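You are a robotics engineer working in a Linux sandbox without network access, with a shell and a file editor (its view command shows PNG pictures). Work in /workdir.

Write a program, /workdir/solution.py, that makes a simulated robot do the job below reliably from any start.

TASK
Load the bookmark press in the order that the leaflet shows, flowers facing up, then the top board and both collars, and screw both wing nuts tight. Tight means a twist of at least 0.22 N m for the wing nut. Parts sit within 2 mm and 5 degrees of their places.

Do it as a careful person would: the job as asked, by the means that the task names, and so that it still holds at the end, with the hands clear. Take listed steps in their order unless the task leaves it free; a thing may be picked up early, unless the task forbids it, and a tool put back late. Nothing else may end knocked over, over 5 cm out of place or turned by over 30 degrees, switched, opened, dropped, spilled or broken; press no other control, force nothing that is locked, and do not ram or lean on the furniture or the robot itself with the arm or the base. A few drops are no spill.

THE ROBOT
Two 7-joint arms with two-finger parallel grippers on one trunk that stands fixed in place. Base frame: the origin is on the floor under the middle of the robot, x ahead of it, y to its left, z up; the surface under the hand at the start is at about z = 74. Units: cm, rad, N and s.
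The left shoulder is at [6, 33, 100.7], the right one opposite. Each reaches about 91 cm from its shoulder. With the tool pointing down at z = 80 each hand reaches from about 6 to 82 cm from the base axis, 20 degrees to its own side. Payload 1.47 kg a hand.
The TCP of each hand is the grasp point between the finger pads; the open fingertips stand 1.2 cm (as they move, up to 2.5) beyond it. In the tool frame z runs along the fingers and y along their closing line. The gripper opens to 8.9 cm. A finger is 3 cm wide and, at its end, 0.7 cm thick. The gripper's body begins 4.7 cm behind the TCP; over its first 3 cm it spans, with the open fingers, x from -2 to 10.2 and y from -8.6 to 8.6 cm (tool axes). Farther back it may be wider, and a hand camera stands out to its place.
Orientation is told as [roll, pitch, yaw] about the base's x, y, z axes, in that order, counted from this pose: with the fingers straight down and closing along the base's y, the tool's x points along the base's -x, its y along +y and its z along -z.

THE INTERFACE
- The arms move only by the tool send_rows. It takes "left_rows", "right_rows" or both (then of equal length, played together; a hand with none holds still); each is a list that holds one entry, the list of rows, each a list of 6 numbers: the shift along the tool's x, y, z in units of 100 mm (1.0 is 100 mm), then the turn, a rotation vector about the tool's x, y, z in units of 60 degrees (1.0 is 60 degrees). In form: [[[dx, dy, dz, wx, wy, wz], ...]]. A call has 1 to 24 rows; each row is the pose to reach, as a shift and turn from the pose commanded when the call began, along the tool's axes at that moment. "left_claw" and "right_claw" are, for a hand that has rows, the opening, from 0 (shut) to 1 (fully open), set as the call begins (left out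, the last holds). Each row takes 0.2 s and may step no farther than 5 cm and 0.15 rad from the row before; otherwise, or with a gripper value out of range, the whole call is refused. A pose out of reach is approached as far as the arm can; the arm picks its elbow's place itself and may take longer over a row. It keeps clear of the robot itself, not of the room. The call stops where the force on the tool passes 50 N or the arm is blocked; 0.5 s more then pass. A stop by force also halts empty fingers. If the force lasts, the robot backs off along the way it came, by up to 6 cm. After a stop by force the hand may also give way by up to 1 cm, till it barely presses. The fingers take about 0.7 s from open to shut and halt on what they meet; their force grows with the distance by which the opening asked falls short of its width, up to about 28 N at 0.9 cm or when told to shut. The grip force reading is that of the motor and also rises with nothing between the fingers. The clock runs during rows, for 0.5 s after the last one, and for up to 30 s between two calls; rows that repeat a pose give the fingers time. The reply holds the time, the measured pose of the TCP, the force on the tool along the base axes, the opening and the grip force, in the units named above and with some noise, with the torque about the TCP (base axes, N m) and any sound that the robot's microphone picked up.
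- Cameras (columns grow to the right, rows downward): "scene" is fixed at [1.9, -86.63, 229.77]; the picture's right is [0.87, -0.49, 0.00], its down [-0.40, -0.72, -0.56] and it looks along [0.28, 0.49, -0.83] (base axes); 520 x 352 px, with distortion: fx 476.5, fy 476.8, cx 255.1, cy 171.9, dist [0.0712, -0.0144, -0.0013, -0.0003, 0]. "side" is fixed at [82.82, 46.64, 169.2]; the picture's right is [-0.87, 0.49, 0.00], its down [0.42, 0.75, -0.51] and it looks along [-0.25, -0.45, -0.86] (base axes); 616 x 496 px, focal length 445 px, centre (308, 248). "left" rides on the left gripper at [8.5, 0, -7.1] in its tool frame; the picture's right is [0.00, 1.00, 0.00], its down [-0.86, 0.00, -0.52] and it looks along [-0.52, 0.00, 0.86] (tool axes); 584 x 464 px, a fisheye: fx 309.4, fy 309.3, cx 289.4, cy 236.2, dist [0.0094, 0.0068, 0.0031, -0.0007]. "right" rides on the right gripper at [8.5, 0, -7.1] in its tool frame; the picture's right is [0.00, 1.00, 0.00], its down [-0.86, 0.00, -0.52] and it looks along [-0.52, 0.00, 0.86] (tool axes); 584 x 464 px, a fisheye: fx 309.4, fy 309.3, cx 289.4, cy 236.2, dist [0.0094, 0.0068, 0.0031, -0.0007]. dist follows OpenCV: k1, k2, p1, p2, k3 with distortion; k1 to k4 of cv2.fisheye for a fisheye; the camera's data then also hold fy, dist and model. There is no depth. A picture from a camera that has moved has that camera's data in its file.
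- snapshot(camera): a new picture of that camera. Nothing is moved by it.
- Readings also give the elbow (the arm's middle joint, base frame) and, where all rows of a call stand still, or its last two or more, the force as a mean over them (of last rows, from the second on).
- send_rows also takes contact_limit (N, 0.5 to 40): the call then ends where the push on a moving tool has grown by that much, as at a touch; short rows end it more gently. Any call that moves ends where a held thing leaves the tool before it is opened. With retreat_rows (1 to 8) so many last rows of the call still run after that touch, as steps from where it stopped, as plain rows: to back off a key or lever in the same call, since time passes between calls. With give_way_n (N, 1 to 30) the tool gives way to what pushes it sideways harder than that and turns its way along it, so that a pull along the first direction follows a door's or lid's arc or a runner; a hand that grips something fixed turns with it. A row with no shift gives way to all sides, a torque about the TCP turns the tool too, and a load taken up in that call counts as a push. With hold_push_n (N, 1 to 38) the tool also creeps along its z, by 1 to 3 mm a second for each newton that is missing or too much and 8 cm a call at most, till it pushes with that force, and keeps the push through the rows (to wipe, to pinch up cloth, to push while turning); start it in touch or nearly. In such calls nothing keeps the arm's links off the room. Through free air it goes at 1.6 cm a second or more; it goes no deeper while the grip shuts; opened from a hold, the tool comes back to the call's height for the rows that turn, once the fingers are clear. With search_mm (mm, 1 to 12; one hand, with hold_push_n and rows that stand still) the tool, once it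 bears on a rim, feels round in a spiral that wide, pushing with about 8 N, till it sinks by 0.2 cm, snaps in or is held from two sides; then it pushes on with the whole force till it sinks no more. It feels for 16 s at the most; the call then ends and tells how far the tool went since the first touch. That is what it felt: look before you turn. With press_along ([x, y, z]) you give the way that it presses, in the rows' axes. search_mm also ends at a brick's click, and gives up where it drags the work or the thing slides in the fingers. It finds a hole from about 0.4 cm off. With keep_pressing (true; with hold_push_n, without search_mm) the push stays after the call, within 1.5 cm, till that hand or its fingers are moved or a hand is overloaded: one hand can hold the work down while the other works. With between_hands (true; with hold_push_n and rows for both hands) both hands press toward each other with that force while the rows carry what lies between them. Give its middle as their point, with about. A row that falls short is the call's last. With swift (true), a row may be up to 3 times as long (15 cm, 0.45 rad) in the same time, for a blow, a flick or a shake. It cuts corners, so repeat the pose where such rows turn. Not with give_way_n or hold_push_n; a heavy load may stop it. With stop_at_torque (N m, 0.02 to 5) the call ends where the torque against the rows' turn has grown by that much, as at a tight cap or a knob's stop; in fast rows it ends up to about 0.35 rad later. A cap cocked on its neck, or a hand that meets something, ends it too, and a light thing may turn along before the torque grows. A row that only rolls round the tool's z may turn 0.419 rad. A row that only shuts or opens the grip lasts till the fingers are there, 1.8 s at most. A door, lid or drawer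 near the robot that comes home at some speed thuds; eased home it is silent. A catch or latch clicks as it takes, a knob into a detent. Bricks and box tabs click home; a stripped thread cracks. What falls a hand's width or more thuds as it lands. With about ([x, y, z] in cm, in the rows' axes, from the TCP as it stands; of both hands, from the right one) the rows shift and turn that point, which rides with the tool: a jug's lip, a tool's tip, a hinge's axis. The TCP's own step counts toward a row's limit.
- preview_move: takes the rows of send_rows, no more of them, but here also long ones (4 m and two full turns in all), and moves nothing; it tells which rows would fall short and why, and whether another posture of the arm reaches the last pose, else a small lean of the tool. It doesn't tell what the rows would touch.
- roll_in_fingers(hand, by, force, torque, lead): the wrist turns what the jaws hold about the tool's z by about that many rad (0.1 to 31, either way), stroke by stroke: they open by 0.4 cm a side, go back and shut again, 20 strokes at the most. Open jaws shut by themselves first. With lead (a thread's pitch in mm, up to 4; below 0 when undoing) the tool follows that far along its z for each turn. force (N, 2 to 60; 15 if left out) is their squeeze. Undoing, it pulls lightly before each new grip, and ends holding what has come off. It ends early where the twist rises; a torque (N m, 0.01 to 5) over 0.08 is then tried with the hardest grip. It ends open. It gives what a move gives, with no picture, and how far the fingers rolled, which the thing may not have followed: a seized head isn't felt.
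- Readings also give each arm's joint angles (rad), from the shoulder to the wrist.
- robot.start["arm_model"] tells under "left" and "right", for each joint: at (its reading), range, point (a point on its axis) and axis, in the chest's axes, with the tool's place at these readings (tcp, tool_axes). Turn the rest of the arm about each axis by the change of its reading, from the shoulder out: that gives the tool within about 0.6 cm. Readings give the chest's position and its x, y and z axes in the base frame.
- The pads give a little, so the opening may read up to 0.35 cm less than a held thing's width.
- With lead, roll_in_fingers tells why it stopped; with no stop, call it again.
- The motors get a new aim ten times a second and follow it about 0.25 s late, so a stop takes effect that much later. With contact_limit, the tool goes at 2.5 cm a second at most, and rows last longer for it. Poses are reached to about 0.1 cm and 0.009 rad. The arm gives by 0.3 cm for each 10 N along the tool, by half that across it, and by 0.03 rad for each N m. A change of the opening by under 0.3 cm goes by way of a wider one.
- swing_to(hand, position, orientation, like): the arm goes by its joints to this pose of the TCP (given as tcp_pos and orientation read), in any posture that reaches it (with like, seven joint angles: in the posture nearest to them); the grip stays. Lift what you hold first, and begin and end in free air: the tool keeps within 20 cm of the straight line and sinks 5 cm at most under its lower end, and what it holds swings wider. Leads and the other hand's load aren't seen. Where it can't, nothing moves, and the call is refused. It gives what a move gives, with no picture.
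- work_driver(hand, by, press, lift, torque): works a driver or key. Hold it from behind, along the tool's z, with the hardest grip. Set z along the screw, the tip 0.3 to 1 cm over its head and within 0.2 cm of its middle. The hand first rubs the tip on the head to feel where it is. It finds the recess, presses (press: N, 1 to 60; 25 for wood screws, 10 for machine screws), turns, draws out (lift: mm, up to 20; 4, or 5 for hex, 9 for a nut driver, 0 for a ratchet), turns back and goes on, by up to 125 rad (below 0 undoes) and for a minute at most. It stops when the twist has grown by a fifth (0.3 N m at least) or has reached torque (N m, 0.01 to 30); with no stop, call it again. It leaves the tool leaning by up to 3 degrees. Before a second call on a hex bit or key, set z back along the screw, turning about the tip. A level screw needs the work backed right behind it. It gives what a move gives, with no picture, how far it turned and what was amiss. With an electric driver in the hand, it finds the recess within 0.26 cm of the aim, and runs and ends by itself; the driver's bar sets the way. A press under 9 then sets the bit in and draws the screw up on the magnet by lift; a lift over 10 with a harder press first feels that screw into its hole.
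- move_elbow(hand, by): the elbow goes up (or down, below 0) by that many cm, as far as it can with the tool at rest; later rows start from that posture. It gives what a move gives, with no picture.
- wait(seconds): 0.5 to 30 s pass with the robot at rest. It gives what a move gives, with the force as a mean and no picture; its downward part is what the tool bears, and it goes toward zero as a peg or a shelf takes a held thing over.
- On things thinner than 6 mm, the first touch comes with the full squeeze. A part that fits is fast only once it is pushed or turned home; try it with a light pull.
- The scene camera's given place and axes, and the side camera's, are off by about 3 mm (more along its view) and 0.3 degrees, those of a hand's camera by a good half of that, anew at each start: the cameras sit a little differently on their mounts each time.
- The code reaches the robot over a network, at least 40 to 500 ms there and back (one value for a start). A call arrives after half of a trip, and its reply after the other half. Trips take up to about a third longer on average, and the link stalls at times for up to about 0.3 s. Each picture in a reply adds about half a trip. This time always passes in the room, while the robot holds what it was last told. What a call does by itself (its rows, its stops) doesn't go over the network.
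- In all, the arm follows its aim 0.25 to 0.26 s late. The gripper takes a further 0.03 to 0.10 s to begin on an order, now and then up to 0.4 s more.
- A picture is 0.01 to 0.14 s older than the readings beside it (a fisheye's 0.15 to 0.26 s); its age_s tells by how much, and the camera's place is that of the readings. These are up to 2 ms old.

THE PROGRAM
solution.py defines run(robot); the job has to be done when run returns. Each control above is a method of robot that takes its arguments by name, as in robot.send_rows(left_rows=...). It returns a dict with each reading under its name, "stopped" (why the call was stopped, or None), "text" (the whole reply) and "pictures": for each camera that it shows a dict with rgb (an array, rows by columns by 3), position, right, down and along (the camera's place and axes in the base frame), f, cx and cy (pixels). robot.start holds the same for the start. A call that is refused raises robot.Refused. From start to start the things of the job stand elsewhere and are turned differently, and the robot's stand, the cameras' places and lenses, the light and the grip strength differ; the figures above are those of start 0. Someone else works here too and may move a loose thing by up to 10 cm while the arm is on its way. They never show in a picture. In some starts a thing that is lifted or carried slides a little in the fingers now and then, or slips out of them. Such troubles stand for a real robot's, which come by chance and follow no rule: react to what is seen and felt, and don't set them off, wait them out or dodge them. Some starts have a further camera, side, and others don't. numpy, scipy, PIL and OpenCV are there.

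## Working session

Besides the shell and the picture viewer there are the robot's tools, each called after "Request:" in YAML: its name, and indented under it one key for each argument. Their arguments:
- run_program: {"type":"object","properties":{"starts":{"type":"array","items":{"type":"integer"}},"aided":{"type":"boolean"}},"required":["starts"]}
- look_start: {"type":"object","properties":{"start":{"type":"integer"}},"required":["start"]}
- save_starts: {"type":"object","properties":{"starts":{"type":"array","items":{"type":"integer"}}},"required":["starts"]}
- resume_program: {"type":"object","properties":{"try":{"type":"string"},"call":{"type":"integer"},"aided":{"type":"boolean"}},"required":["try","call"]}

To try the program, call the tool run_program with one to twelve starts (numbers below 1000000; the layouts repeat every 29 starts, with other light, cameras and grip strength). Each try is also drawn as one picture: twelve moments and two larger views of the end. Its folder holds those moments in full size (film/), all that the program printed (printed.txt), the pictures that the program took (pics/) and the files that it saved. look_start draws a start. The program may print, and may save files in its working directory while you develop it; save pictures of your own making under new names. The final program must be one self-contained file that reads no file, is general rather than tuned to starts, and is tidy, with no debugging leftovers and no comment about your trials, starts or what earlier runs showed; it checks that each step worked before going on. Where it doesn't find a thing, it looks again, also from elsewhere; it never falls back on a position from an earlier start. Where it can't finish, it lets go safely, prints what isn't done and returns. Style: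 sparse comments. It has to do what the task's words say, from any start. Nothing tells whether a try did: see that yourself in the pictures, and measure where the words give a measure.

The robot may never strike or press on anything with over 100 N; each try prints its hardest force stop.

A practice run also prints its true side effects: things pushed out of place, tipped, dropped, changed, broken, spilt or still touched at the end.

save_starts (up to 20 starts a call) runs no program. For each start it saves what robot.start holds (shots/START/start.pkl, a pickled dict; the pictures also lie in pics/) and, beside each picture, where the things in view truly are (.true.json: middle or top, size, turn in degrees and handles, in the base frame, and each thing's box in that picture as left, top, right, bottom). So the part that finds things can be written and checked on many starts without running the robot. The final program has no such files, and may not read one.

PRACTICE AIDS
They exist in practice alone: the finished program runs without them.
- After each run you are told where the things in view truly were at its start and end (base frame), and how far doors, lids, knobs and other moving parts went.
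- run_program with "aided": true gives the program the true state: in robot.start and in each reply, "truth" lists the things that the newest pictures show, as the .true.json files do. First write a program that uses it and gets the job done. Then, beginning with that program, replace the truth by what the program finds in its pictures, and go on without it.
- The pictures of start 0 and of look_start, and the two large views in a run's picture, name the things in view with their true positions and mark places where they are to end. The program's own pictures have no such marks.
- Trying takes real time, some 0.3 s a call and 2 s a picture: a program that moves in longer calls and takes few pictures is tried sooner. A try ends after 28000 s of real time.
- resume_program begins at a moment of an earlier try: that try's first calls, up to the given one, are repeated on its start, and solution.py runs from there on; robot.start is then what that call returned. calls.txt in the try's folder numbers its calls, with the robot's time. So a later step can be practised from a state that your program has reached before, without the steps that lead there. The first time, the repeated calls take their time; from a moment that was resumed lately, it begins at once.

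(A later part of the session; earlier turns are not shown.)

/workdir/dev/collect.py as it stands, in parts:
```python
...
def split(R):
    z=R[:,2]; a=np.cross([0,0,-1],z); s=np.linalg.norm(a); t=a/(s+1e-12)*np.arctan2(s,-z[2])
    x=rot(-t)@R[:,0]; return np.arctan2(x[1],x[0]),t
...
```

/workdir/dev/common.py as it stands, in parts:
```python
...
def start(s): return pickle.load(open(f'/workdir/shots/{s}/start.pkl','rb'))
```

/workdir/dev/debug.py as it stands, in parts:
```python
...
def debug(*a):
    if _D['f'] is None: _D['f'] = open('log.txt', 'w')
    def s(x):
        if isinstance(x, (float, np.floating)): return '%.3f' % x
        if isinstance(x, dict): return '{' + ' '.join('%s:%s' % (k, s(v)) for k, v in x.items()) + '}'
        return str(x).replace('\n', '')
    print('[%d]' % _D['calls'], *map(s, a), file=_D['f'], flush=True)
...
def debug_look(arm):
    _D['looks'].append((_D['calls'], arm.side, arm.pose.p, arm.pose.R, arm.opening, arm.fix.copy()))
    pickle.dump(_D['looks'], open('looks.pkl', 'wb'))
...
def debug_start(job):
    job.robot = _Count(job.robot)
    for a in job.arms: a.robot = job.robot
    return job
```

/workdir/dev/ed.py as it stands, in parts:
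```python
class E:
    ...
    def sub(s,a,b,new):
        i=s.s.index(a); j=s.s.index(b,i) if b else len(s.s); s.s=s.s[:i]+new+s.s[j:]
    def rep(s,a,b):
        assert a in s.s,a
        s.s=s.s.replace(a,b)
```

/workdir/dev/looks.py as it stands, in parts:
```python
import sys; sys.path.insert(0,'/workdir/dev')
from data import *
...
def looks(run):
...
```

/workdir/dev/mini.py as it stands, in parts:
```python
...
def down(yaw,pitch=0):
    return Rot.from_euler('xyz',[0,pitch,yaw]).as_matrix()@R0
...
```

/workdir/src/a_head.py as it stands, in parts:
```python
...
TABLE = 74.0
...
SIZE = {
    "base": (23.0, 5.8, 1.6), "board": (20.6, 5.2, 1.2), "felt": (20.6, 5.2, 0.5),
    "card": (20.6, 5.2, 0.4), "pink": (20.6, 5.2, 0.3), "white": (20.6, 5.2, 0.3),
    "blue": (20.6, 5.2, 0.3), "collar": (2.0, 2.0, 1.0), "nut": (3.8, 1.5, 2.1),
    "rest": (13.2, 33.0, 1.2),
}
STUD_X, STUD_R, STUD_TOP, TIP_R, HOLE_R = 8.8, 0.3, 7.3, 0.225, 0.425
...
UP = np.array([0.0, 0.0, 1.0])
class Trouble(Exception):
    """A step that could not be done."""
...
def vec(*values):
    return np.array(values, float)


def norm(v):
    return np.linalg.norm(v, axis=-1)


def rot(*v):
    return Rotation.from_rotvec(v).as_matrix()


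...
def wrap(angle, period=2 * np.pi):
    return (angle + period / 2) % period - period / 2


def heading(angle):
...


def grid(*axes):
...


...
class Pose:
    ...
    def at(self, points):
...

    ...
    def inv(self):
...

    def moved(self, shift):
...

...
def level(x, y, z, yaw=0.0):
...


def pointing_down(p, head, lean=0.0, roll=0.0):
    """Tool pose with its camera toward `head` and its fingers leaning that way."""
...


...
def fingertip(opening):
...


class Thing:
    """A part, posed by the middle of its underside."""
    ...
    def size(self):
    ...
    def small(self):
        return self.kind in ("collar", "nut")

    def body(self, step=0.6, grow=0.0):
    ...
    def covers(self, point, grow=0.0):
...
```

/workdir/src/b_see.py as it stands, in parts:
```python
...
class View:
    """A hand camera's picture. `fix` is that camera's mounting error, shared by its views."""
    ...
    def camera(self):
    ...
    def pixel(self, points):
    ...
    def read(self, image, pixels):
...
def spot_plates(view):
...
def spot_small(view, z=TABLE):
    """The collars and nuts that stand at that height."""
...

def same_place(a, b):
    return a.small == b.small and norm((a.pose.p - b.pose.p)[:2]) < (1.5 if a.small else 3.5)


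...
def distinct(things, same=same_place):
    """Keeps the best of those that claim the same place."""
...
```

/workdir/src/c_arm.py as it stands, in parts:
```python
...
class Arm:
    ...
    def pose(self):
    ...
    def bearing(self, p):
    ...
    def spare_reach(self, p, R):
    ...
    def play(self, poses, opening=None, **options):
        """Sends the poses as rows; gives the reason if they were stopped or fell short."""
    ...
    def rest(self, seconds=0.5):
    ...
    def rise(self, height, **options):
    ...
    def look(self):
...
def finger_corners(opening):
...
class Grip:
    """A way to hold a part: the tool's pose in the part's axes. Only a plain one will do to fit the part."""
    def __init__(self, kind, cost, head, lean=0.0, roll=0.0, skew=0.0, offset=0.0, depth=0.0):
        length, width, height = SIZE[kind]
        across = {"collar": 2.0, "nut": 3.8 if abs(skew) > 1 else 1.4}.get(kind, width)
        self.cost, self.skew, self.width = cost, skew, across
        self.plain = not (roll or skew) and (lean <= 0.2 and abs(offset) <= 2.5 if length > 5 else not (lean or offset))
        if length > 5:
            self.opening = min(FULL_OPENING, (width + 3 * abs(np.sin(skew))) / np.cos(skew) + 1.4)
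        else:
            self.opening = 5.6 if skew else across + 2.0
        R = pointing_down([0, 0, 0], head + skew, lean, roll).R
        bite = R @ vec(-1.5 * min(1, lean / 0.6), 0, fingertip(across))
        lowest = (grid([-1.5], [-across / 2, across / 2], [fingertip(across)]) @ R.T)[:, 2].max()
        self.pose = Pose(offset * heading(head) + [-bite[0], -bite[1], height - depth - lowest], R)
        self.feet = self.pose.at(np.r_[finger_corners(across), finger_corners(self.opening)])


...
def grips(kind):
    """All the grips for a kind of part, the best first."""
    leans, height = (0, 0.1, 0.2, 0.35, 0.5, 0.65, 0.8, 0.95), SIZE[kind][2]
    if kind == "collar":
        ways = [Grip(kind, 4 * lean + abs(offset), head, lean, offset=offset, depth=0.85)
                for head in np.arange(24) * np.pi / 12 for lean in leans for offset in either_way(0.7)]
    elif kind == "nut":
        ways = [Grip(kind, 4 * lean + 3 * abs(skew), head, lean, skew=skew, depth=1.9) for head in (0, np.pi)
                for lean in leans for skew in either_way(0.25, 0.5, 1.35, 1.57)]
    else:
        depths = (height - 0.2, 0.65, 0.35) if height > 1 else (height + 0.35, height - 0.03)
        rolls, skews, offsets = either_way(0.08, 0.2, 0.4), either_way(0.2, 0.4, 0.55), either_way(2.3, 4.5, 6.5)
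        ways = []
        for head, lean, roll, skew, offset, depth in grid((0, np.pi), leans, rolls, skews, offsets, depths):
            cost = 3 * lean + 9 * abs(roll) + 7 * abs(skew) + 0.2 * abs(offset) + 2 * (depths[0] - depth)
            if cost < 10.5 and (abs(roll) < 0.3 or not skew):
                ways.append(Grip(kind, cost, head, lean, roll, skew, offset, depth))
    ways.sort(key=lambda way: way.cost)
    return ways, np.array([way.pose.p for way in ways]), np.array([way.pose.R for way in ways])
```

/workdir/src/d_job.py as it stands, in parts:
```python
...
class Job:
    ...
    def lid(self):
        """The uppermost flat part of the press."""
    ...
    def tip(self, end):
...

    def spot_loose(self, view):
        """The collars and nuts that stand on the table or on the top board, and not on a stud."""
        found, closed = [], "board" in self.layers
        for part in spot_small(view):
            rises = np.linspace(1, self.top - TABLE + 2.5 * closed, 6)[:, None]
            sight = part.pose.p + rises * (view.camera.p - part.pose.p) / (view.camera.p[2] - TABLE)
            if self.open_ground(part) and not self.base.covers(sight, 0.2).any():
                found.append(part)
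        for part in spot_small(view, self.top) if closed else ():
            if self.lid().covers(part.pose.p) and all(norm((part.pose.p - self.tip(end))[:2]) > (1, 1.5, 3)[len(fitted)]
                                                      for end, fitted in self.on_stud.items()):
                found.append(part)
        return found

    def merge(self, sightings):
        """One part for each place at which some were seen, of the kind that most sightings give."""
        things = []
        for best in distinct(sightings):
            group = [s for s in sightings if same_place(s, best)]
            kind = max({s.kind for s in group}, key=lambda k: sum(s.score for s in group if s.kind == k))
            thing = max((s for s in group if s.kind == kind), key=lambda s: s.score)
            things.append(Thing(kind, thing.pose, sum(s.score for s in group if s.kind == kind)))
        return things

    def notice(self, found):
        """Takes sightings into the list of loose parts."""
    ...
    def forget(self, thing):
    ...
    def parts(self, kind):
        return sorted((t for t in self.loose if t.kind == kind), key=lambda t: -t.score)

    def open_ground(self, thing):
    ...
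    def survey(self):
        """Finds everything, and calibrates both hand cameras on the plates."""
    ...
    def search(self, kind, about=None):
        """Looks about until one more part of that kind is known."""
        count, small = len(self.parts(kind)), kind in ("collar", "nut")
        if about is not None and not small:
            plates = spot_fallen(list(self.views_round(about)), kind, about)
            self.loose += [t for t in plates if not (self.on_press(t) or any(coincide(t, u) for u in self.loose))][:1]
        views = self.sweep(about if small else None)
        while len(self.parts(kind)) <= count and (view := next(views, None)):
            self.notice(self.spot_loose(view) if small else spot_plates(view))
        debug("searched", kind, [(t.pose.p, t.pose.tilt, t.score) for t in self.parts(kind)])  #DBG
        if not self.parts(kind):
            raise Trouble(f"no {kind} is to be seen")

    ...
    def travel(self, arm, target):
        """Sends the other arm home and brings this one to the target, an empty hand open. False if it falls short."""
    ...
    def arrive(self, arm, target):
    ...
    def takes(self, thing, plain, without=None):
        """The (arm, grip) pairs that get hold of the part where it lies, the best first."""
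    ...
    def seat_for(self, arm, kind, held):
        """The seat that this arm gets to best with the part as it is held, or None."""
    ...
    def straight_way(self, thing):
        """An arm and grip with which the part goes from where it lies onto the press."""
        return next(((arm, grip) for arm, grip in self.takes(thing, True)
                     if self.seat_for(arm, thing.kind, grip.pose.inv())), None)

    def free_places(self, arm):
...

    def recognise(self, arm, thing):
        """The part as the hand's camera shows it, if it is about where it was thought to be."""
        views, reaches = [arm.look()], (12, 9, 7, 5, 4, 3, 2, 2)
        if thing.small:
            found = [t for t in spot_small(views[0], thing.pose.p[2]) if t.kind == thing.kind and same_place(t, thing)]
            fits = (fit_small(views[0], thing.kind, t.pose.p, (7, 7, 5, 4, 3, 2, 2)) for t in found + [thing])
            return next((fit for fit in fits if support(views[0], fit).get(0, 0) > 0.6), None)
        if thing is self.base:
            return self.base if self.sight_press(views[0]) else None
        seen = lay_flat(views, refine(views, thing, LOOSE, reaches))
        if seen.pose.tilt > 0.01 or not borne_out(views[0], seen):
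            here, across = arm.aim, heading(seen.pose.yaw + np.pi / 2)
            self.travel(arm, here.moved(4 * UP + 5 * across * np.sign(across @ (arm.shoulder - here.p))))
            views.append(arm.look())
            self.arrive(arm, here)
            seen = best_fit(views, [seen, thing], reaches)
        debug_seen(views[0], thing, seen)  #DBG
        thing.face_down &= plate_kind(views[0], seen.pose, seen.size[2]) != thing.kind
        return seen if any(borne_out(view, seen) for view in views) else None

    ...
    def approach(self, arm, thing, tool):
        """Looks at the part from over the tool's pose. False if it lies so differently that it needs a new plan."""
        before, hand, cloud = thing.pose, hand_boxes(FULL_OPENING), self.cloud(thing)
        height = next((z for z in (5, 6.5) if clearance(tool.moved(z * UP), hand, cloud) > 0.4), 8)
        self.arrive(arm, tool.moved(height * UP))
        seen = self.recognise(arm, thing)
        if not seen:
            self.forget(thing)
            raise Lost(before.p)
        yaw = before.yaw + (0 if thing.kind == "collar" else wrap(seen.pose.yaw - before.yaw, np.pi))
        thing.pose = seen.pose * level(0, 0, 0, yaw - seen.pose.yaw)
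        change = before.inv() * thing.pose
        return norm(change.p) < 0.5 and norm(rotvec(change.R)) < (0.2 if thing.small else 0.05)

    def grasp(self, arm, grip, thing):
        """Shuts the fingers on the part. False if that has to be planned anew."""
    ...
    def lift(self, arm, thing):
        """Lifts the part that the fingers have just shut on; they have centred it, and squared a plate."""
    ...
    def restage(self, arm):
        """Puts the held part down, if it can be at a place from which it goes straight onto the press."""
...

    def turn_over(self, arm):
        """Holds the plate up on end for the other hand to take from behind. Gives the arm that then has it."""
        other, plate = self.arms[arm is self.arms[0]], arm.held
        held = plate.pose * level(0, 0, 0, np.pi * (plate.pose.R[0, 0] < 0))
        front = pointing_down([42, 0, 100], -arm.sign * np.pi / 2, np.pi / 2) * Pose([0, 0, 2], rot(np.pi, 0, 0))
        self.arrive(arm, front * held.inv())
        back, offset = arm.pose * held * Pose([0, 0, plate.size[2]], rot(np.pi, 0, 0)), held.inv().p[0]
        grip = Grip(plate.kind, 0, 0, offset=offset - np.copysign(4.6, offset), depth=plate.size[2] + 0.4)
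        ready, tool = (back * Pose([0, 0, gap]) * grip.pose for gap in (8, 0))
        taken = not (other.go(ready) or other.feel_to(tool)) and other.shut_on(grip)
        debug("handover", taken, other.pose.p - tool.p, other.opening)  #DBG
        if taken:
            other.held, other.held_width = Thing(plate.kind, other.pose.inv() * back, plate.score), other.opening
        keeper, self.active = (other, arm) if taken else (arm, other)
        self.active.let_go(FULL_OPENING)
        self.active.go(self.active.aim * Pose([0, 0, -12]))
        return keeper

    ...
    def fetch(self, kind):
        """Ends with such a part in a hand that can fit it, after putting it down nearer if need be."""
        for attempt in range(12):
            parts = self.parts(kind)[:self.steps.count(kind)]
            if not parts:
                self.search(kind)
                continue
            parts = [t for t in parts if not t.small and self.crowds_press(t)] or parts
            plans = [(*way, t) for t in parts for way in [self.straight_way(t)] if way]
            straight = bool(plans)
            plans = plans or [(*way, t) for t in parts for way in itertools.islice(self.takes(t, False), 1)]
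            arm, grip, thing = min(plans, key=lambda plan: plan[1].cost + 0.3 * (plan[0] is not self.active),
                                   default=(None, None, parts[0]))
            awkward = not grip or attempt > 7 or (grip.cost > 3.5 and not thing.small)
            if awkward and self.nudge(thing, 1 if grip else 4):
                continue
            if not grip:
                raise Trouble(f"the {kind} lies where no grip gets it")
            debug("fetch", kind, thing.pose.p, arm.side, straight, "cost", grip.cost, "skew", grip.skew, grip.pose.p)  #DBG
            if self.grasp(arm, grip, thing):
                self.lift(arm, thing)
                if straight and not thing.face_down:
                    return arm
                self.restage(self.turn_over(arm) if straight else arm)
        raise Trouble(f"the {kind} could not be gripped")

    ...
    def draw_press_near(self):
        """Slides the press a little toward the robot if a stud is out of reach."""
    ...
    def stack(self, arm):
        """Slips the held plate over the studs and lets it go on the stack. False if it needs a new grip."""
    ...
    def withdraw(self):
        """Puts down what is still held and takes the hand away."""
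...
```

View /workdir/view/a.png

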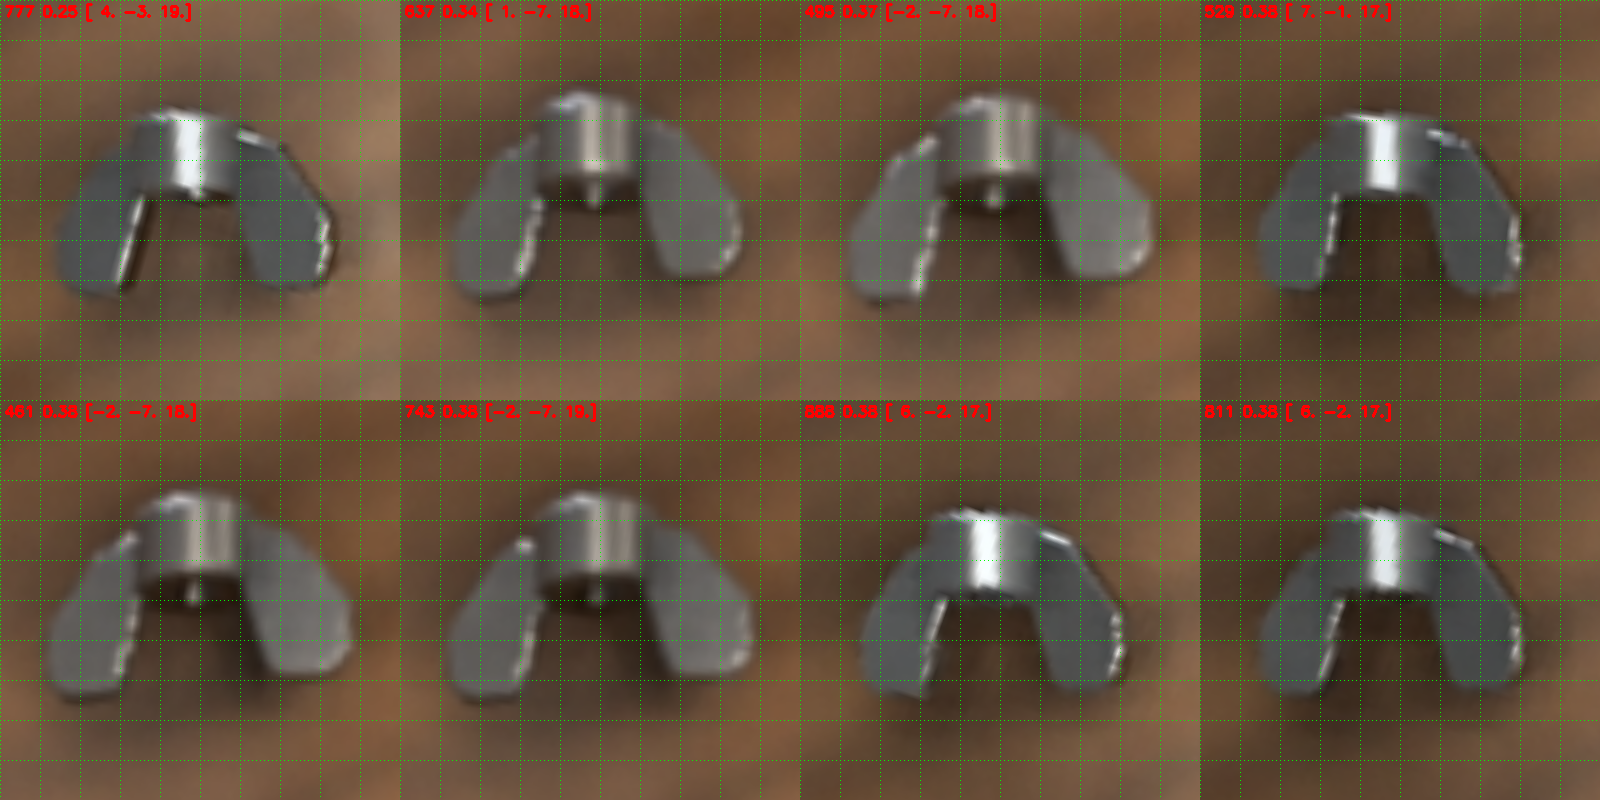

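```bash
cd /workdir && rm -rf /tmp/src_v7 && cp -r src /tmp/src_v7 && cp -r src /workdir/dev/src_v7 && python - <<'E'
import sys
sys.path.insert(0,'/workdir/dev')
from ed import E
with E('src/a_head.py') as e:
    e.rep('''    "rest": (13.2, 33.0, 1.2),
''','''    "toppled collar": (1.0, 2.0, 2.0), "toppled nut": (2.2, 3.6, 1.5), "rest": (13.2, 33.0, 1.2),
''')
    e.rep('''        return self.kind in ("collar", "nut")
''','''        return self.size[0] < 5

    @property
    def toppled(self):
        return self.kind.startswith("toppled")
''')
with E('src/b_see.py') as e:
    e.rep('''def same_place(a, b):
    return a.small == b.small and norm((a.pose.p - b.pose.p)[:2]) < (1.5 if a.small else 3.5)
''','''# Half the outline of a part on its side, and the mix of log colours that sets its metal off against wood.
SIDE_VIEWS = {
    "toppled collar": ([(-0.5, 1), (0.5, 1)], (-1, 2, -1)),
    "toppled nut": ([(-1.1, 0.7), (-0.7, 1.15), (0.25, 1.75), (0.9, 1.75), (1.05, 0.95), (-0.2, 0.6)], (-1, 0, 1)),
}


def stencil(half, yaw, cell):
    """Masks of what lies within that outline and of a band round it."""
    corners = np.r_[half, np.array(half[::-1]) * [1, -1]] @ rot(0, 0, yaw)[:2, :2].T / cell + 22
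    inside = cv2.fillPoly(np.zeros((45, 45), np.uint8), [np.rint(16 * corners).astype(np.int32)], 1, shift=4)
    return inside > 0, (inside == 0) & (cv2.distanceTransform(1 - inside, cv2.DIST_L2, 3) < 0.55 / cell)


def spot_toppled(view, z=TABLE, cell=0.12):
    """The collars and nuts that lie on their sides at that height, about below the camera."""
    eye, yaws, found = view.camera.p, np.arange(72) * np.pi / 36, []
    steps = np.arange(-1, 1, cell / (0.5 * (eye[2] - z))) * 0.5 * (eye[2] - z)
    x, y = np.meshgrid(eye[0] + steps, eye[1] + steps)
    for kind, (half, mix) in SIDE_VIEWS.items():
        pixels = view.pixel(np.stack([x, y, 0 * x + z + SIZE[kind][2] / 2], -1))
        metal = np.pad(np.log(view.read(view.rgb, pixels) + 10) @ np.float32(mix), 22, "edge")
        masks = [stencil(half, yaw, cell) for yaw in yaws]
        maps = np.array([cv2.filter2D(metal, -1, a / a.sum() - b / b.sum())[22:-22, 22:-22] for a, b in masks])
        best = maps.max(0) * cv2.erode(view.read(view.free, pixels), np.ones((25, 25)))
        for i, j in np.argwhere((best > 0.1) & (best == cv2.dilate(best, np.ones((25, 25))))):
            turn = maps[:, i, j].argmax()
            inside, band = (metal[i:i + 45, j:j + 45][mask] for mask in masks[turn])
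            part = Thing(kind, level(x[i, j], y[i, j], z, yaws[turn]))
            part.score = (best[i, j], np.percentile(inside, 25) - np.percentile(band, 75), np.median(inside), np.median(band), inside.std(), band.std())
            found.append(part)
    return found


def same_place(a, b):
    apart = 2.3 if a.toppled or b.toppled else 1.5 if a.small else 3.5
    return a.small == b.small and norm((a.pose.p - b.pose.p)[:2]) < apart
''')
E
cat > /tmp/r2.py <<'E'
import sys,time; sys.path.insert(0,'/workdir/dev')
from looks import *
g=looks('021_start320'); c0=vec(44.7,4.9,74.735)
for c in g.calls:
    if c<385 or c>530: continue
    v=g(c); d=v.camera.p-c0; t0=time.time(); F=spot_toppled(v)
    print(c,'ang %.2f h %.0f  %.1fs'%(np.arctan2(norm(d[:2]),d[2]),d[2],time.time()-t0))
    for t in F:
        if t.score[1]>0 or norm(t.pose.p-c0)<2: print('    ','*' if norm(t.pose.p-c0)<2 else ' ',t.kind,t.pose.p,round(np.degrees(t.pose.yaw)),np.array(t.score))
E
python /tmp/r2.py | head -150
```

```text
386 ang 0.52 h 28  4.2s
       toppled collar [51.99 10.12 74.  ] 115 [0.33 0.12 0.47 0.08 0.21 0.08]
388 ang 0.52 h 32  4.4s
     * toppled nut [44.72  4.86 74.  ] -25 [ 0.33  0.22 -0.1  -0.53  0.13  0.13]
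390 ang 0.26 h 32  4.5s
       toppled collar [53.47 10.86 74.  ] 90 [0.32 0.17 0.53 0.11 0.19 0.08]
     * toppled nut [44.71  4.86 74.  ] -30 [ 0.27  0.22 -0.11 -0.42  0.07  0.08]
392 ang 0.72 h 37  4.8s
394 ang 0.80 h 39  5.0s
396 ang 0.56 h 39  5.0s
       toppled collar [51.18  9.25 74.  ] 115 [0.25 0.06 0.29 0.08 0.17 0.05]
398 ang 0.29 h 37  4.8s
     * toppled nut [44.69  4.84 74.  ] -25 [ 0.3   0.22 -0.1  -0.46  0.09  0.09]
402 ang 0.85 h 37  4.9s
       toppled collar [ 64.74 -28.46  74.  ] 90 [0.11 0.02 0.12 0.   0.07 0.06]
       toppled collar [ 44.46 -28.22  74.  ] 90 [ 0.1   0.03  0.13 -0.    0.03  0.06]
404 ang 0.89 h 39  5.3s
406 ang 0.61 h 40  5.0s
408 ang 0.44 h 37  4.9s
     * toppled nut [44.64  4.81 74.  ] -25 [ 0.34  0.26 -0.04 -0.43  0.08  0.11]
410 ang 1.01 h 30  4.5s
412 ang 1.01 h 32  4.6s
       toppled collar [ 67.2  -28.63  74.  ] 90 [0.11 0.02 0.15 0.04 0.08 0.08]
       toppled collar [ 70.44 -28.63  74.  ] 90 [0.11 0.01 0.15 0.06 0.08 0.07]
       toppled collar [ 62.16 -28.51  74.  ] 90 [0.11 0.01 0.15 0.05 0.09 0.07]
414 ang 0.71 h 32  4.8s
416 ang 0.62 h 30  4.4s
419 ang 0.64 h 14  1.2s
421 ang 0.32 h 28  4.2s
       toppled collar [53.76 11.72 74.  ] 90 [0.31 0.18 0.55 0.14 0.19 0.13]
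     * toppled nut [44.64  4.88 74.  ] -30 [ 0.35  0.29 -0.09 -0.48  0.08  0.11]
423 ang 0.23 h 32  4.4s
     * toppled nut [44.78  4.76 74.  ] -30 [ 0.31  0.24 -0.11 -0.47  0.1   0.08]
425 ang 0.31 h 32  4.4s
     * toppled nut [44.75  4.8  74.  ] -30 [ 0.32  0.27 -0.1  -0.47  0.07  0.12]
427 ang 0.48 h 14  1.2s
     * toppled nut [44.52  4.61 74.  ] -15 [ 0.32  0.33 -0.08 -0.5   0.13  0.18]
429 ang 0.31 h 28  4.5s
       toppled collar [53.5  11.23 74.  ] 90 [0.34 0.26 0.53 0.11 0.17 0.11]
     * toppled nut [44.74  4.87 74.  ] -30 [ 0.31  0.24 -0.1  -0.45  0.09  0.1 ]
431 ang 0.30 h 32  4.6s
     * toppled nut [44.78  4.79 74.  ] -30 [ 0.34  0.28 -0.11 -0.51  0.11  0.1 ]
433 ang 0.23 h 32  4.6s
       toppled collar [54.99 11.66 74.  ] 85 [0.32 0.16 0.53 0.14 0.18 0.1 ]
     * toppled nut [44.79  4.82 74.  ] -30 [ 0.3   0.26 -0.1  -0.44  0.07  0.1 ]
435 ang 0.72 h 37  5.6s
437 ang 0.81 h 39  5.4s
439 ang 0.56 h 39  5.2s
       toppled collar [51.13  9.28 74.  ] 115 [0.22 0.05 0.28 0.09 0.15 0.05]
441 ang 0.29 h 37  4.8s
       toppled collar [63.98 13.86 74.  ] 100 [0.1  0.02 0.18 0.05 0.04 0.08]
     * toppled nut [44.78  4.86 74.  ] -30 [ 0.31  0.22 -0.1  -0.46  0.09  0.09]
444 ang 0.85 h 37  4.9s
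446 ang 0.89 h 39  5.1s
448 ang 0.61 h 39  5.2s
450 ang 0.44 h 37  5.2s
     * toppled nut [44.62  4.89 74.  ] -30 [ 0.33  0.23 -0.04 -0.44  0.09  0.13]
452 ang 1.01 h 30  4.6s
454 ang 1.01 h 32  4.9s
       toppled collar [ 63.29 -28.6   74.  ] 90 [0.11 0.01 0.15 0.05 0.08 0.08]
       toppled collar [ 67.13 -28.6   74.  ] 90 [0.12 0.02 0.15 0.06 0.12 0.09]
       toppled collar [ 70.37 -28.6   74.  ] 85 [0.1  0.01 0.15 0.05 0.05 0.07]
       toppled collar [ 61.25 -28.48  74.  ] 90 [0.11 0.01 0.14 0.05 0.08 0.08]
456 ang 0.70 h 32  5.1s
458 ang 0.62 h 30  4.6s
461 ang 0.38 h 18  1.8s
     * toppled nut [44.55  4.88 74.  ] -30 [ 0.37  0.3  -0.07 -0.51  0.1   0.14]
463 ang 0.33 h 28  5.2s
       toppled collar [53.79 11.72 74.  ] 90 [0.28 0.07 0.53 0.14 0.2  0.15]
     * toppled nut [44.67  4.88 74.  ] -30 [ 0.34  0.27 -0.09 -0.49  0.08  0.12]
465 ang 0.22 h 32  5.0s
     * toppled nut [44.75  4.74 74.  ] -30 [ 0.31  0.24 -0.1  -0.46  0.1   0.09]
467 ang 0.31 h 32  4.9s
     * toppled nut [44.67  4.72 74.  ] -30 [ 0.32  0.26 -0.1  -0.47  0.08  0.12]
469 ang 0.72 h 37  5.0s
471 ang 0.81 h 39  6.4s
473 ang 0.56 h 39  5.4s
       toppled collar [51.22  9.27 74.  ] 115 [0.21 0.04 0.25 0.09 0.16 0.05]
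475 ang 0.29 h 37  4.9s
     * toppled nut [44.71  4.82 74.  ] -30 [ 0.32  0.23 -0.09 -0.46  0.09  0.09]
478 ang 0.85 h 37  5.0s
       toppled collar [ 64.78 -28.41  74.  ] 90 [ 0.11  0.03  0.12 -0.    0.07  0.07]
480 ang 0.89 h 39  5.1s
482 ang 0.61 h 39  5.2s
484 ang 0.43 h 37  5.2s
     * toppled nut [44.57  4.86 74.  ] -30 [ 0.33  0.26 -0.04 -0.43  0.09  0.12]
486 ang 1.01 h 30  4.6s
488 ang 1.01 h 32  4.8s
       toppled collar [ 64.89 -28.59  74.  ] 85 [0.11 0.   0.16 0.06 0.08 0.08]
       toppled collar [ 67.89 -28.59  74.  ] 90 [0.1  0.01 0.15 0.06 0.06 0.07]
490 ang 0.71 h 32  4.6s
492 ang 0.62 h 30  4.6s
495 ang 0.37 h 18  1.5s
     * toppled nut [44.68  4.86 74.  ] -30 [ 0.36  0.29 -0.07 -0.49  0.09  0.14]
497 ang 0.33 h 28  4.2s
       toppled collar [53.77 11.77 74.  ] 90 [0.26 0.09 0.55 0.14 0.18 0.16]
     * toppled nut [44.65  4.81 74.  ] -30 [ 0.35  0.28 -0.09 -0.49  0.08  0.12]
499 ang 0.23 h 32  4.5s
     * toppled nut [44.72  4.85 74.  ] -30 [ 0.31  0.23 -0.11 -0.47  0.09  0.08]
501 ang 0.31 h 32  4.6s
     * toppled nut [44.77  4.83 74.  ] -30 [ 0.31  0.26 -0.11 -0.47  0.08  0.12]
503 ang 0.72 h 37  5.0s
505 ang 0.80 h 39  4.9s
507 ang 0.56 h 39  5.0s
       toppled collar [51.21  9.22 74.  ] 115 [0.19 0.03 0.22 0.09 0.15 0.05]
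509 ang 0.28 h 37  5.1s
     * toppled nut [44.71  4.81 74.  ] -30 [ 0.31  0.24 -0.09 -0.46  0.1   0.09]
513 ang 0.85 h 37  5.4s
       toppled collar [ 64.51 -28.47  74.  ] 90 [ 0.11  0.01  0.12 -0.01  0.07  0.06]
515 ang 0.89 h 39  5.1s
517 ang 0.61 h 39  5.4s
       toppled collar [63.33  8.53 74.  ] 95 [ 0.1   0.03  0.08 -0.    0.05  0.07]
519 ang 0.43 h 37  4.9s
     * toppled nut [44.58  4.8  74.  ] -25 [ 0.33  0.25 -0.04 -0.42  0.08  0.12]
521 ang 1.01 h 30  4.3s
523 ang 1.01 h 32  4.4s
       toppled collar [ 61.21 -28.53  74.  ] 90 [0.11 0.01 0.14 0.05 0.08 0.08]
       toppled collar [ 65.53 -28.53  74.  ] 90 [0.11 0.   0.15 0.05 0.09 0.08]
525 ang 0.71 h 32  4.4s
527 ang 0.62 h 30  4.3s
529 ang 0.38 h 17  1.3s
       toppled collar [54.82  9.02 74.  ] 65 [0.33 0.1  0.5  0.09 0.25 0.12]
     * toppled nut [44.74  4.7  74.  ] -30 [ 0.44  0.41  0.   -0.53  0.15  0.09]
```

```bash
cd /workdir && python - <<'E'
import sys
sys.path.insert(0,'/workdir/dev')
from ed import E
with E('src/b_see.py') as e:
    e.sub('def stencil(','def same_place(','''def stencil(half, yaw, cell, pad):
    """Masks of what lies within that outline and of a band round it."""
    corners = np.r_[half, np.array(half[::-1]) * [1, -1]] @ rot(0, 0, yaw)[:2, :2].T / cell + pad
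    inside = cv2.fillPoly(np.zeros((2 * pad + 1,) * 2, np.uint8), [np.int32(np.rint(16 * corners))], 1, shift=4)
    return inside > 0, (inside == 0) & (cv2.distanceTransform(1 - inside, cv2.DIST_L2, 3) < 0.55 / cell)


def spot_toppled(view, z=TABLE, cell=0.15, pad=18):
    """The collars and nuts that lie on their sides at that height, more or less below the camera."""
    eye, yaws, near, found = view.camera.p, np.arange(40) * np.pi / 20, np.ones((pad + 1,) * 2), []
    x, y = np.meshgrid(*eye[:2, None] + np.arange(0, eye[2] - z, cell) - (eye[2] - z) / 2)
    for kind, (half, mix) in SIDE_VIEWS.items():
        pixels = view.pixel(np.stack([x, y, 0 * x + z + SIZE[kind][2] / 2], -1))
        metal = np.pad(np.log(view.read(view.rgb, pixels) + 10) @ np.float32(mix), pad, "edge")
        masks = [stencil(half, yaw, cell, pad) for yaw in yaws]
        maps = np.array([cv2.filter2D(metal, -1, np.float32(a / a.sum() - b / b.sum())) for a, b in masks])
        best = maps.max(0)[pad:-pad, pad:-pad] * cv2.erode(view.read(view.free, pixels), near)
        for i, j in np.argwhere((best > 0.13) & (best == cv2.dilate(best, near))):
            turn = maps[:, i + pad, j + pad].argmax()
            inside, band = (metal[i:i + 2 * pad + 1, j:j + 2 * pad + 1][mask] for mask in masks[turn])
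            debug("toppled?", kind, vec(x[i, j], y[i, j], z), yaws[turn], best[i, j], np.percentile(inside, 25) - np.percentile(band, 75), np.median(inside))  #DBG
            if np.percentile(inside, 25) > np.percentile(band, 75) + 0.08:
                found.append(Thing(kind, level(x[i, j], y[i, j], z, yaws[turn]), 0.7 + 0.1 * best[i, j]))
    return found


''')
with E('src/c_arm.py') as e:
    e.rep('''        self.cost, self.skew, self.width = cost, skew, across
        self.plain = not (roll or skew) and (lean <= 0.2 and abs(offset) <= 2.5 if length > 5 else not (lean or offset))
''','''        self.cost, self.head, self.skew, self.width = cost, head, skew, across
        self.plain = not (roll or skew) and (lean <= 0.2 and abs(offset) <= 2.5 if length > 5 else not (lean or offset))
''')
    e.rep('''lowest = (grid([-1.5], [-across / 2, across / 2], [fingertip(across)]) @ R.T)[:, 2].max()''',
          '''lowest = (grid([-1.5 if lean >= 0 else 1.5], [-across / 2, across / 2], [fingertip(across)]) @ R.T)[:, 2].max()''')
    e.rep('''    else:
        depths = (height''','''    elif kind == "toppled collar":
        ways = [Grip(kind, abs(lean), head, lean, offset=0.7, depth=1.8) for head in (0, np.pi) for lean in leans]
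    elif kind == "toppled nut":
        ways = [Grip(kind, cost, head, lean, offset=offset, depth=1.47) for cost, head, lean, offset in
                ((0, 0, -0.2, 0.1), (0.5, 0, 0, 0.9), (1, np.pi, 0.95, -0.5), (2, 0, 0.35, 1.0), (2.3, 0, 0.65, 0.5))]
    else:
        depths = (height''')
with E('src/d_job.py') as e:
    e.sub('    def spot_loose(self, view):','    def merge(','''    def spot_loose(self, view, spotters=(spot_small,)):
        """The collars and nuts that are on the table or on the top board, and not on a stud."""
        found, closed = [], "board" in self.layers
        for part in (part for spot in spotters for part in spot(view)):
            rises = np.linspace(1, self.top - TABLE + 2.5 * closed, 6)[:, None]
            sight = part.pose.p + rises * (view.camera.p - part.pose.p) / (view.camera.p[2] - TABLE)
            if self.open_ground(part) and not self.base.covers(sight, 0.2).any():
                found.append(part)
        for part in (part for spot in spotters if closed for part in spot(view, self.top)):
            if self.lid().covers(part.pose.p) and all(norm((part.pose.p - self.tip(end))[:2]) > (1, 1.5, 3)[len(fitted)]
                                                      for end, fitted in self.on_stud.items()):
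                found.append(part)
        return distinct(found)

''')
    e.rep('''if t.kind == kind), key=lambda t: -t.score)''','''if t.kind.endswith(kind)), key=lambda t: -t.score)''')
    e.rep('''self.notice(self.spot_loose(view) if small else spot_plates(view))''','''self.notice(self.spot_loose(view, (spot_small, spot_toppled)) if small else spot_plates(view))''')
    e.rep('''        return next(((arm, grip) for arm, grip in self.takes(thing, True)
                     if self.seat_for(arm, thing.kind, grip.pose.inv())), None)
''','''        return next(((arm, grip) for arm, grip in self.takes(thing, True)
                     if not thing.toppled and self.seat_for(arm, thing.kind, grip.pose.inv())), None)
''')
    e.rep('''        views, reaches = [arm.look()], (12, 9, 7, 5, 4, 3, 2, 2)
''','''        if thing.toppled:
            return self.sight_toppled(arm, thing)
        views, reaches = [arm.look()], (12, 9, 7, 5, 4, 3, 2, 2)
''')
    e.rep('''    def recognise(self, arm, thing):''','''    def sight_toppled(self, arm, thing):
        """Only from right above can a part on its side be told from one that stands."""
        here, z = arm.aim, thing.pose.p[2]
        above = (pointing_down(thing.pose.p + 11 * UP, arm.bearing(here.p), lean) * Pose([-8.5, 0, 0]) for lean in (0, 0.5))
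        self.arrive(arm, max(above, key=lambda pose: min(1, arm.spare_reach(pose.p, pose.R))))
        view = arm.look()
        self.arrive(arm, here)
        found = distinct(spot_small(view, z) + spot_toppled(view, z))
        debug("overhead", [(t.kind, t.pose.p, t.pose.yaw, t.score) for t in found])  #DBG
        return next((t for t in found if t.kind == thing.kind and same_place(t, thing)), None)

    def recognise(self, arm, thing):''')
    e.rep('''        yaw = before.yaw + (0 if thing.kind == "collar" else wrap(seen.pose.yaw - before.yaw, np.pi))
''','''        period = {"collar": 1e-6, "toppled nut": 2 * np.pi}.get(thing.kind, np.pi)
        yaw = before.yaw + wrap(seen.pose.yaw - before.yaw, period)
''')
    e.rep('''    def turn_over(self, arm):''','''    def stand_up(self, arm, grip, thing):
        """Lifts a part that lay on its side, tilts the hand till it is nearly upright, and puts it down."""
        lean = -0.35 if grip.head and thing.kind == "toppled nut" else 1.15
        tool = pointing_down([0, 0, 0], 0, lean)
        foot = tool.at([0, 0, fingertip(arm.opening) - 0.7]) * [1, 1, 0]
        foot[2] = tool.at(finger_corners(arm.opening))[:, 2].min() - 0.1
        arm.held, arm.held_width = Thing(thing.kind.split()[1], tool.inv() * level(*foot, np.pi / 2), 1), arm.opening
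        self.forget(thing)
        arm.rise(4, stride=1.0)
        self.restage(arm)

    def turn_over(self, arm):''')
    e.rep('''            if self.grasp(arm, grip, thing):
                self.lift(arm, thing)
                if straight and not thing.face_down:
                    return arm
                self.restage(self.turn_over(arm) if straight else arm)
''','''            if not self.grasp(arm, grip, thing):
                continue
            if thing.toppled:
                self.stand_up(arm, grip, thing)
                continue
            self.lift(arm, thing)
            if straight and not thing.face_down:
                return arm
            self.restage(self.turn_over(arm) if straight else arm)
''')
E
cat dev/ed.py; cat dev/plan.py | head -60
```

```text
class E:
    def __init__(s,p): s.p='/workdir/'+p; s.s=open(s.p).read()
    def __enter__(s): return s
    def __exit__(s,t,*a):
        if not t: open(s.p,'w').write(s.s)
    def sub(s,a,b,new):
        i=s.s.index(a); j=s.s.index(b,i) if b else len(s.s); s.s=s.s[:i]+new+s.s[j:]
    def rep(s,a,b):
        assert a in s.s,a
        s.s=s.s.replace(a,b)
import sys; sys.path.insert(0,'/workdir/dev')
from data import *
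from common import truth, start
import types,time,itertools
S.debug=lambda *a:None
def world(s):
    tr=truth(s); rb=types.SimpleNamespace(start=start(s)); job=Job(rb)
    T=things(tr); job.base=[t for t in T if t.kind=='base'][0]; job.loose=[t for t in T if t.kind!='base']
    for t in job.loose: t.score=2
    job.rests=[Thing('rest',level(*t['centre'][:2],74,np.radians(t['yaw']))) for t in tr if t['name']=='layer rest']
    L=[t for t in tr if t['name']=='leaflet']
    job.leaflet=level(L[0]['centre'][0]-9.65,L[0]['centre'][1],74) if L else None
    job.active=job.arms[0]
    return job
if __name__=='__main__':
  for s in (map(int,sys.argv[1:]) if sys.argv[1:] else range(29)):
    job=world(s); t0=time.time(); out=[]
    studs=[job.base.pose.at([e*STUD_X,0,STUD_TOP+4.2]) for e in (-1,1)]
    sp=[max(a.spare_reach(p,pointing_down(p,0).R) for a in job.arms) for p in studs]
    for kind in ORDER+('collar','collar','nut','nut'):
        parts=[t for t in job.loose if t.kind==kind]
        if not parts: out.append(kind+':unseen')
        else:
            pl=[(job.straight_way(t),t) for t in parts]; ok=[p for p in pl if p[0]]
            if ok:
                (a,g),t=ok[0]
                if g.cost>0: out.append('%s:c%.1f'%(kind,g.cost))
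            else:
                pl=[(next(job.takes(t,False),None),t) for t in parts]; ok=[p for p in pl if p[0]]; t=parts[0]
                if not ok: out.append(kind+':NOGRIP')
                else:
                    (a,g),t=ok[0]; a.held=Thing(kind,g.pose.inv()); T=t.pose*g.pose
                    a.reply=dict(a.reply); a.reply[a.side+'_tcp_pos']=T.p; a.reply[a.side+'_orientation']=Rotation.from_matrix(T.R@np.diag([-1.,1,-1])).as_euler('xyz'); a.reply[a.side+'_opening']=g.width
                    job.loose.remove(t); p=next((q for q in itertools.islice(job.free_places(a),300) if job.straight_way(Thing(kind,q))),None); job.loose.append(t); a.held=None
                    out.append('%s:re(c%.1f sk%.1f %s)'%(kind,g.cost,g.skew,'ok' if p else 'NOPLACE'))
            job.loose.remove(t)
        if kind in ('collar','nut'):
            e=min(job.on_stud,key=lambda e:len(job.on_stud[e])); job.on_stud[e].append(kind)
        else: job.layers.append(kind)
    print(s,'%.0fs'%(time.time()-t0),job.base.pose.p[:2],'%.0f'%np.degrees(job.base.pose.yaw),'stud spare',np.round(sp,1),'L' if job.leaflet else '-',' '.join(out),flush=True)
```

```bash
cd /workdir && cat dev/kin.py | head -60; cat dev/common.py | head -30; python - <<'E'
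import sys; sys.path.insert(0,'/workdir/dev')
from common import start
m=start(0)['arm_model']['left']
for k,v in m.items():
    print(k,v if k!='joints' else '')
    if k=='joints':
        for j in v: print('  ',j)
E
```

```text
import numpy as np
from scipy.spatial.transform import Rotation as Rot
def rot(v): return Rot.from_rotvec(v).as_matrix()
def logR(R): return Rot.from_matrix(R).as_rotvec()
class Kin:
    def __init__(s,start,h):
        m=start['arm_model'][h]; c=np.array(start['chest position']); A=np.array(start['chest axes']).T
        s.at=np.array(m['at']); s.rng=np.array(m['range'])
        s.pt=np.array(m['point'])@A.T+c; s.ax=np.array(m['axis'])@A.T; s.ax/=np.linalg.norm(s.ax,axis=1)[:,None]
        s.tcp=A@m['tcp']+c; s.R=A@np.array(m['tool_axes']).T
    def fk(s,q):
        R=np.eye(3); t=np.zeros(3); P=[];Ax=[]
        for p,a,d in zip(s.pt,s.ax,q-s.at):
            P.append(R@p+t); Ax.append(R@a)
            Ri=rot(a*d); t=t+R@(p-Ri@p); R=R@Ri
        return R@s.tcp+t,R@s.R,np.array(P),np.array(Ax)
    def ik(s,p,R,q,it=60):
        q=np.array(q,float)
        for i in range(it):
            p0,R0,P,A=s.fk(q)
            e=np.r_[(p-p0)/30,logR(R@R0.T)]
            J=np.vstack([np.cross(A,p0-P).T/30,A.T])
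            Ji=J.T@np.linalg.inv(J@J.T+1e-4*np.eye(6))
            n=np.zeros(7); n[2]=-q[2]; n[4]=-q[4]*.3
            d=Ji@e+.3*(n-Ji@J@n)
            q+=d*min(1,.3/np.abs(d).max())
        return q,np.linalg.norm(e)
import json,glob,pickle,numpy as np,cv2
def truth(s):
    T={}
    for f in sorted(glob.glob(f'/workdir/shots/{s}/pics/*.true.json')):
        for t in json.load(open(f))['things']:
            T[(t['name'],tuple(t['centre']))]=t
    return list(T.values())
def start(s): return pickle.load(open(f'/workdir/shots/{s}/start.pkl','rb'))
at [1.37392, -0.44628, -1.0657, 2.15112, -0.4105, 1.24477, -2.64993]
range [[-3.05433, 3.05433], [-2.02458, 2.05949], [-3.05433, 3.05433], [-0.05236, 3.15905], [-3.05433, 3.05433], [-1.65806, 3.10669], [-3.05433, 3.05433]]
point [[6.0, 33.0, 0.0], [6.0, 33.0, 0.0], [3.53, 45.4, 26.43], [8.48, 44.05, 27.53], [40.55, 30.4, 23.31], [40.55, 30.4, 23.31], [47.26, 26.81, 13.61]]
axis [[0.0, 0.0, -1.0], [0.9807, 0.1956, 0.0], [0.0844, -0.4233, -0.902], [0.3202, 0.8688, -0.3777], [-0.8354, 0.4469, 0.3199], [0.4719, 0.8817, 0.0005], [-0.0005, -0.0002, 1.0]]
slides [False, False, False, False, False, False, False]
tcp [47.27, 26.82, -1.37]
tool_axes [[-1.0, -0.0002, -0.0005], [-0.0002, 1.0, 0.0002], [0.0005, 0.0002, -1.0]]
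```

```bash
cd /workdir && python - <<'E'
import sys
sys.path.insert(0,'/workdir/dev')
from ed import E
with E('src/d_job.py') as e:
    e.rep('''"toppled nut" else 1.15''','''"toppled nut" else 1.0''')
E
cat > dev/x_topple.py <<'E'
_T = dict(last=None, spare=[])
def _start_no():
    import re
    m = re.search(r'start(\d+)', os.getcwd())
    return int(m.group(1)) if m else 1
def _look(self):
    r = self.robot.snapshot(camera=self.side); debug_look(self)
    tr = r.get('truth') or []
    tr = tr.get('things', tr) if isinstance(tr, dict) else tr
    s = [(t['name'][-3:], [round(c, 2) for c in t['centre']], round(t.get('yaw', 0))) for t in tr if t['name'] in ('wing nut', 'brass collar') and all(norm(np.array(t['centre'][:2]) - p[:2]) > 1 for p in _T['spare'])]
    if s and s != _T['last']: debug('TRUTH', s); _T['last'] = s
    return View(r["pictures"][self.side], self.fix, self.pose, self.opening)
Arm.look = _look
_parts = Job.parts
Job.parts = lambda self, kind: [t for t in _parts(self, kind) if all(norm((t.pose.p - p)[:2]) > 1 for p in _T['spare'])]
def get(job, kind):
    for _ in range(8):
        try:
            if job.active.held: job.restage(job.active)
            return job.fetch(kind)
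        except Unreached: debug('UNREACHED')
        except Lost as lost:
            debug('LOST', kind, lost.args[0]); job.search(kind, lost.args[0])
    raise Trouble('gave up')
def run(robot):
    job = debug_start(Job(robot)); rng = np.random.default_rng(_start_no()); job.survey(); job.draw_press_near()
    smalls = [t for t in job.loose if t.small]
    todo = [('nut', 4), ('collar', 3), ('nut', 4), ('collar', 3)]; used = []
    for kind, n in todo:
        job.on_stud = {e: ['collar'] * (kind == 'nut') for e in (-1, 1)}
        mine = [t for t in smalls if t.kind == kind and not any(t is u for u in used)]
        if not mine: continue
        used.append(mine[0]); _T['spare'] = [t.pose.p for t in job.loose if t.small and t is not mine[0]]
        try:
            for i in range(n + 1):
                arm = get(job, kind); debug('GOT', kind, i)
                if i == n: job.restage(arm); break
                cloud = job.cloud(); spots = grid(np.arange(38, 74, 2.), np.arange(-30, 31, 2.), [TABLE]); spots = spots[norm((spots - arm.shoulder)[:, :2]) < 66]
                room = np.array([norm((cloud - s)[:, :2]).min() for s in spots]); spots = spots[room > min(7, .8 * room.max())]
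                s = spots[rng.integers(len(spots))]; d = heading(rng.uniform(0, 6.28)); h = rng.uniform(5, 13)
                tool = pointing_down(s + (h + 2.7) * UP, arm.bearing(s) + rng.uniform(-1.5, 1.5))
                if not job.travel(arm, tool.moved(-5 * d + max(0, 8 - h) * UP)): continue
                held, arm.held = arm.held, None; v = rng.uniform(0, 3)
                arm.play([arm.aim.moved(k * v * d) for k in (1, 2, 3, 4)], opening=8.8); arm.rest(1.5)
                debug('INJECT', kind, s, 'h', h, 'v', v)
                job.search(kind, s)
        except (Trouble, robot.Refused) as t:
            print('FAILED', kind, i, t); debug('FAILED', kind, t)
    job.withdraw()
E
python dev/build.py dev/x_topple.py
```

```text
1958 lines
```

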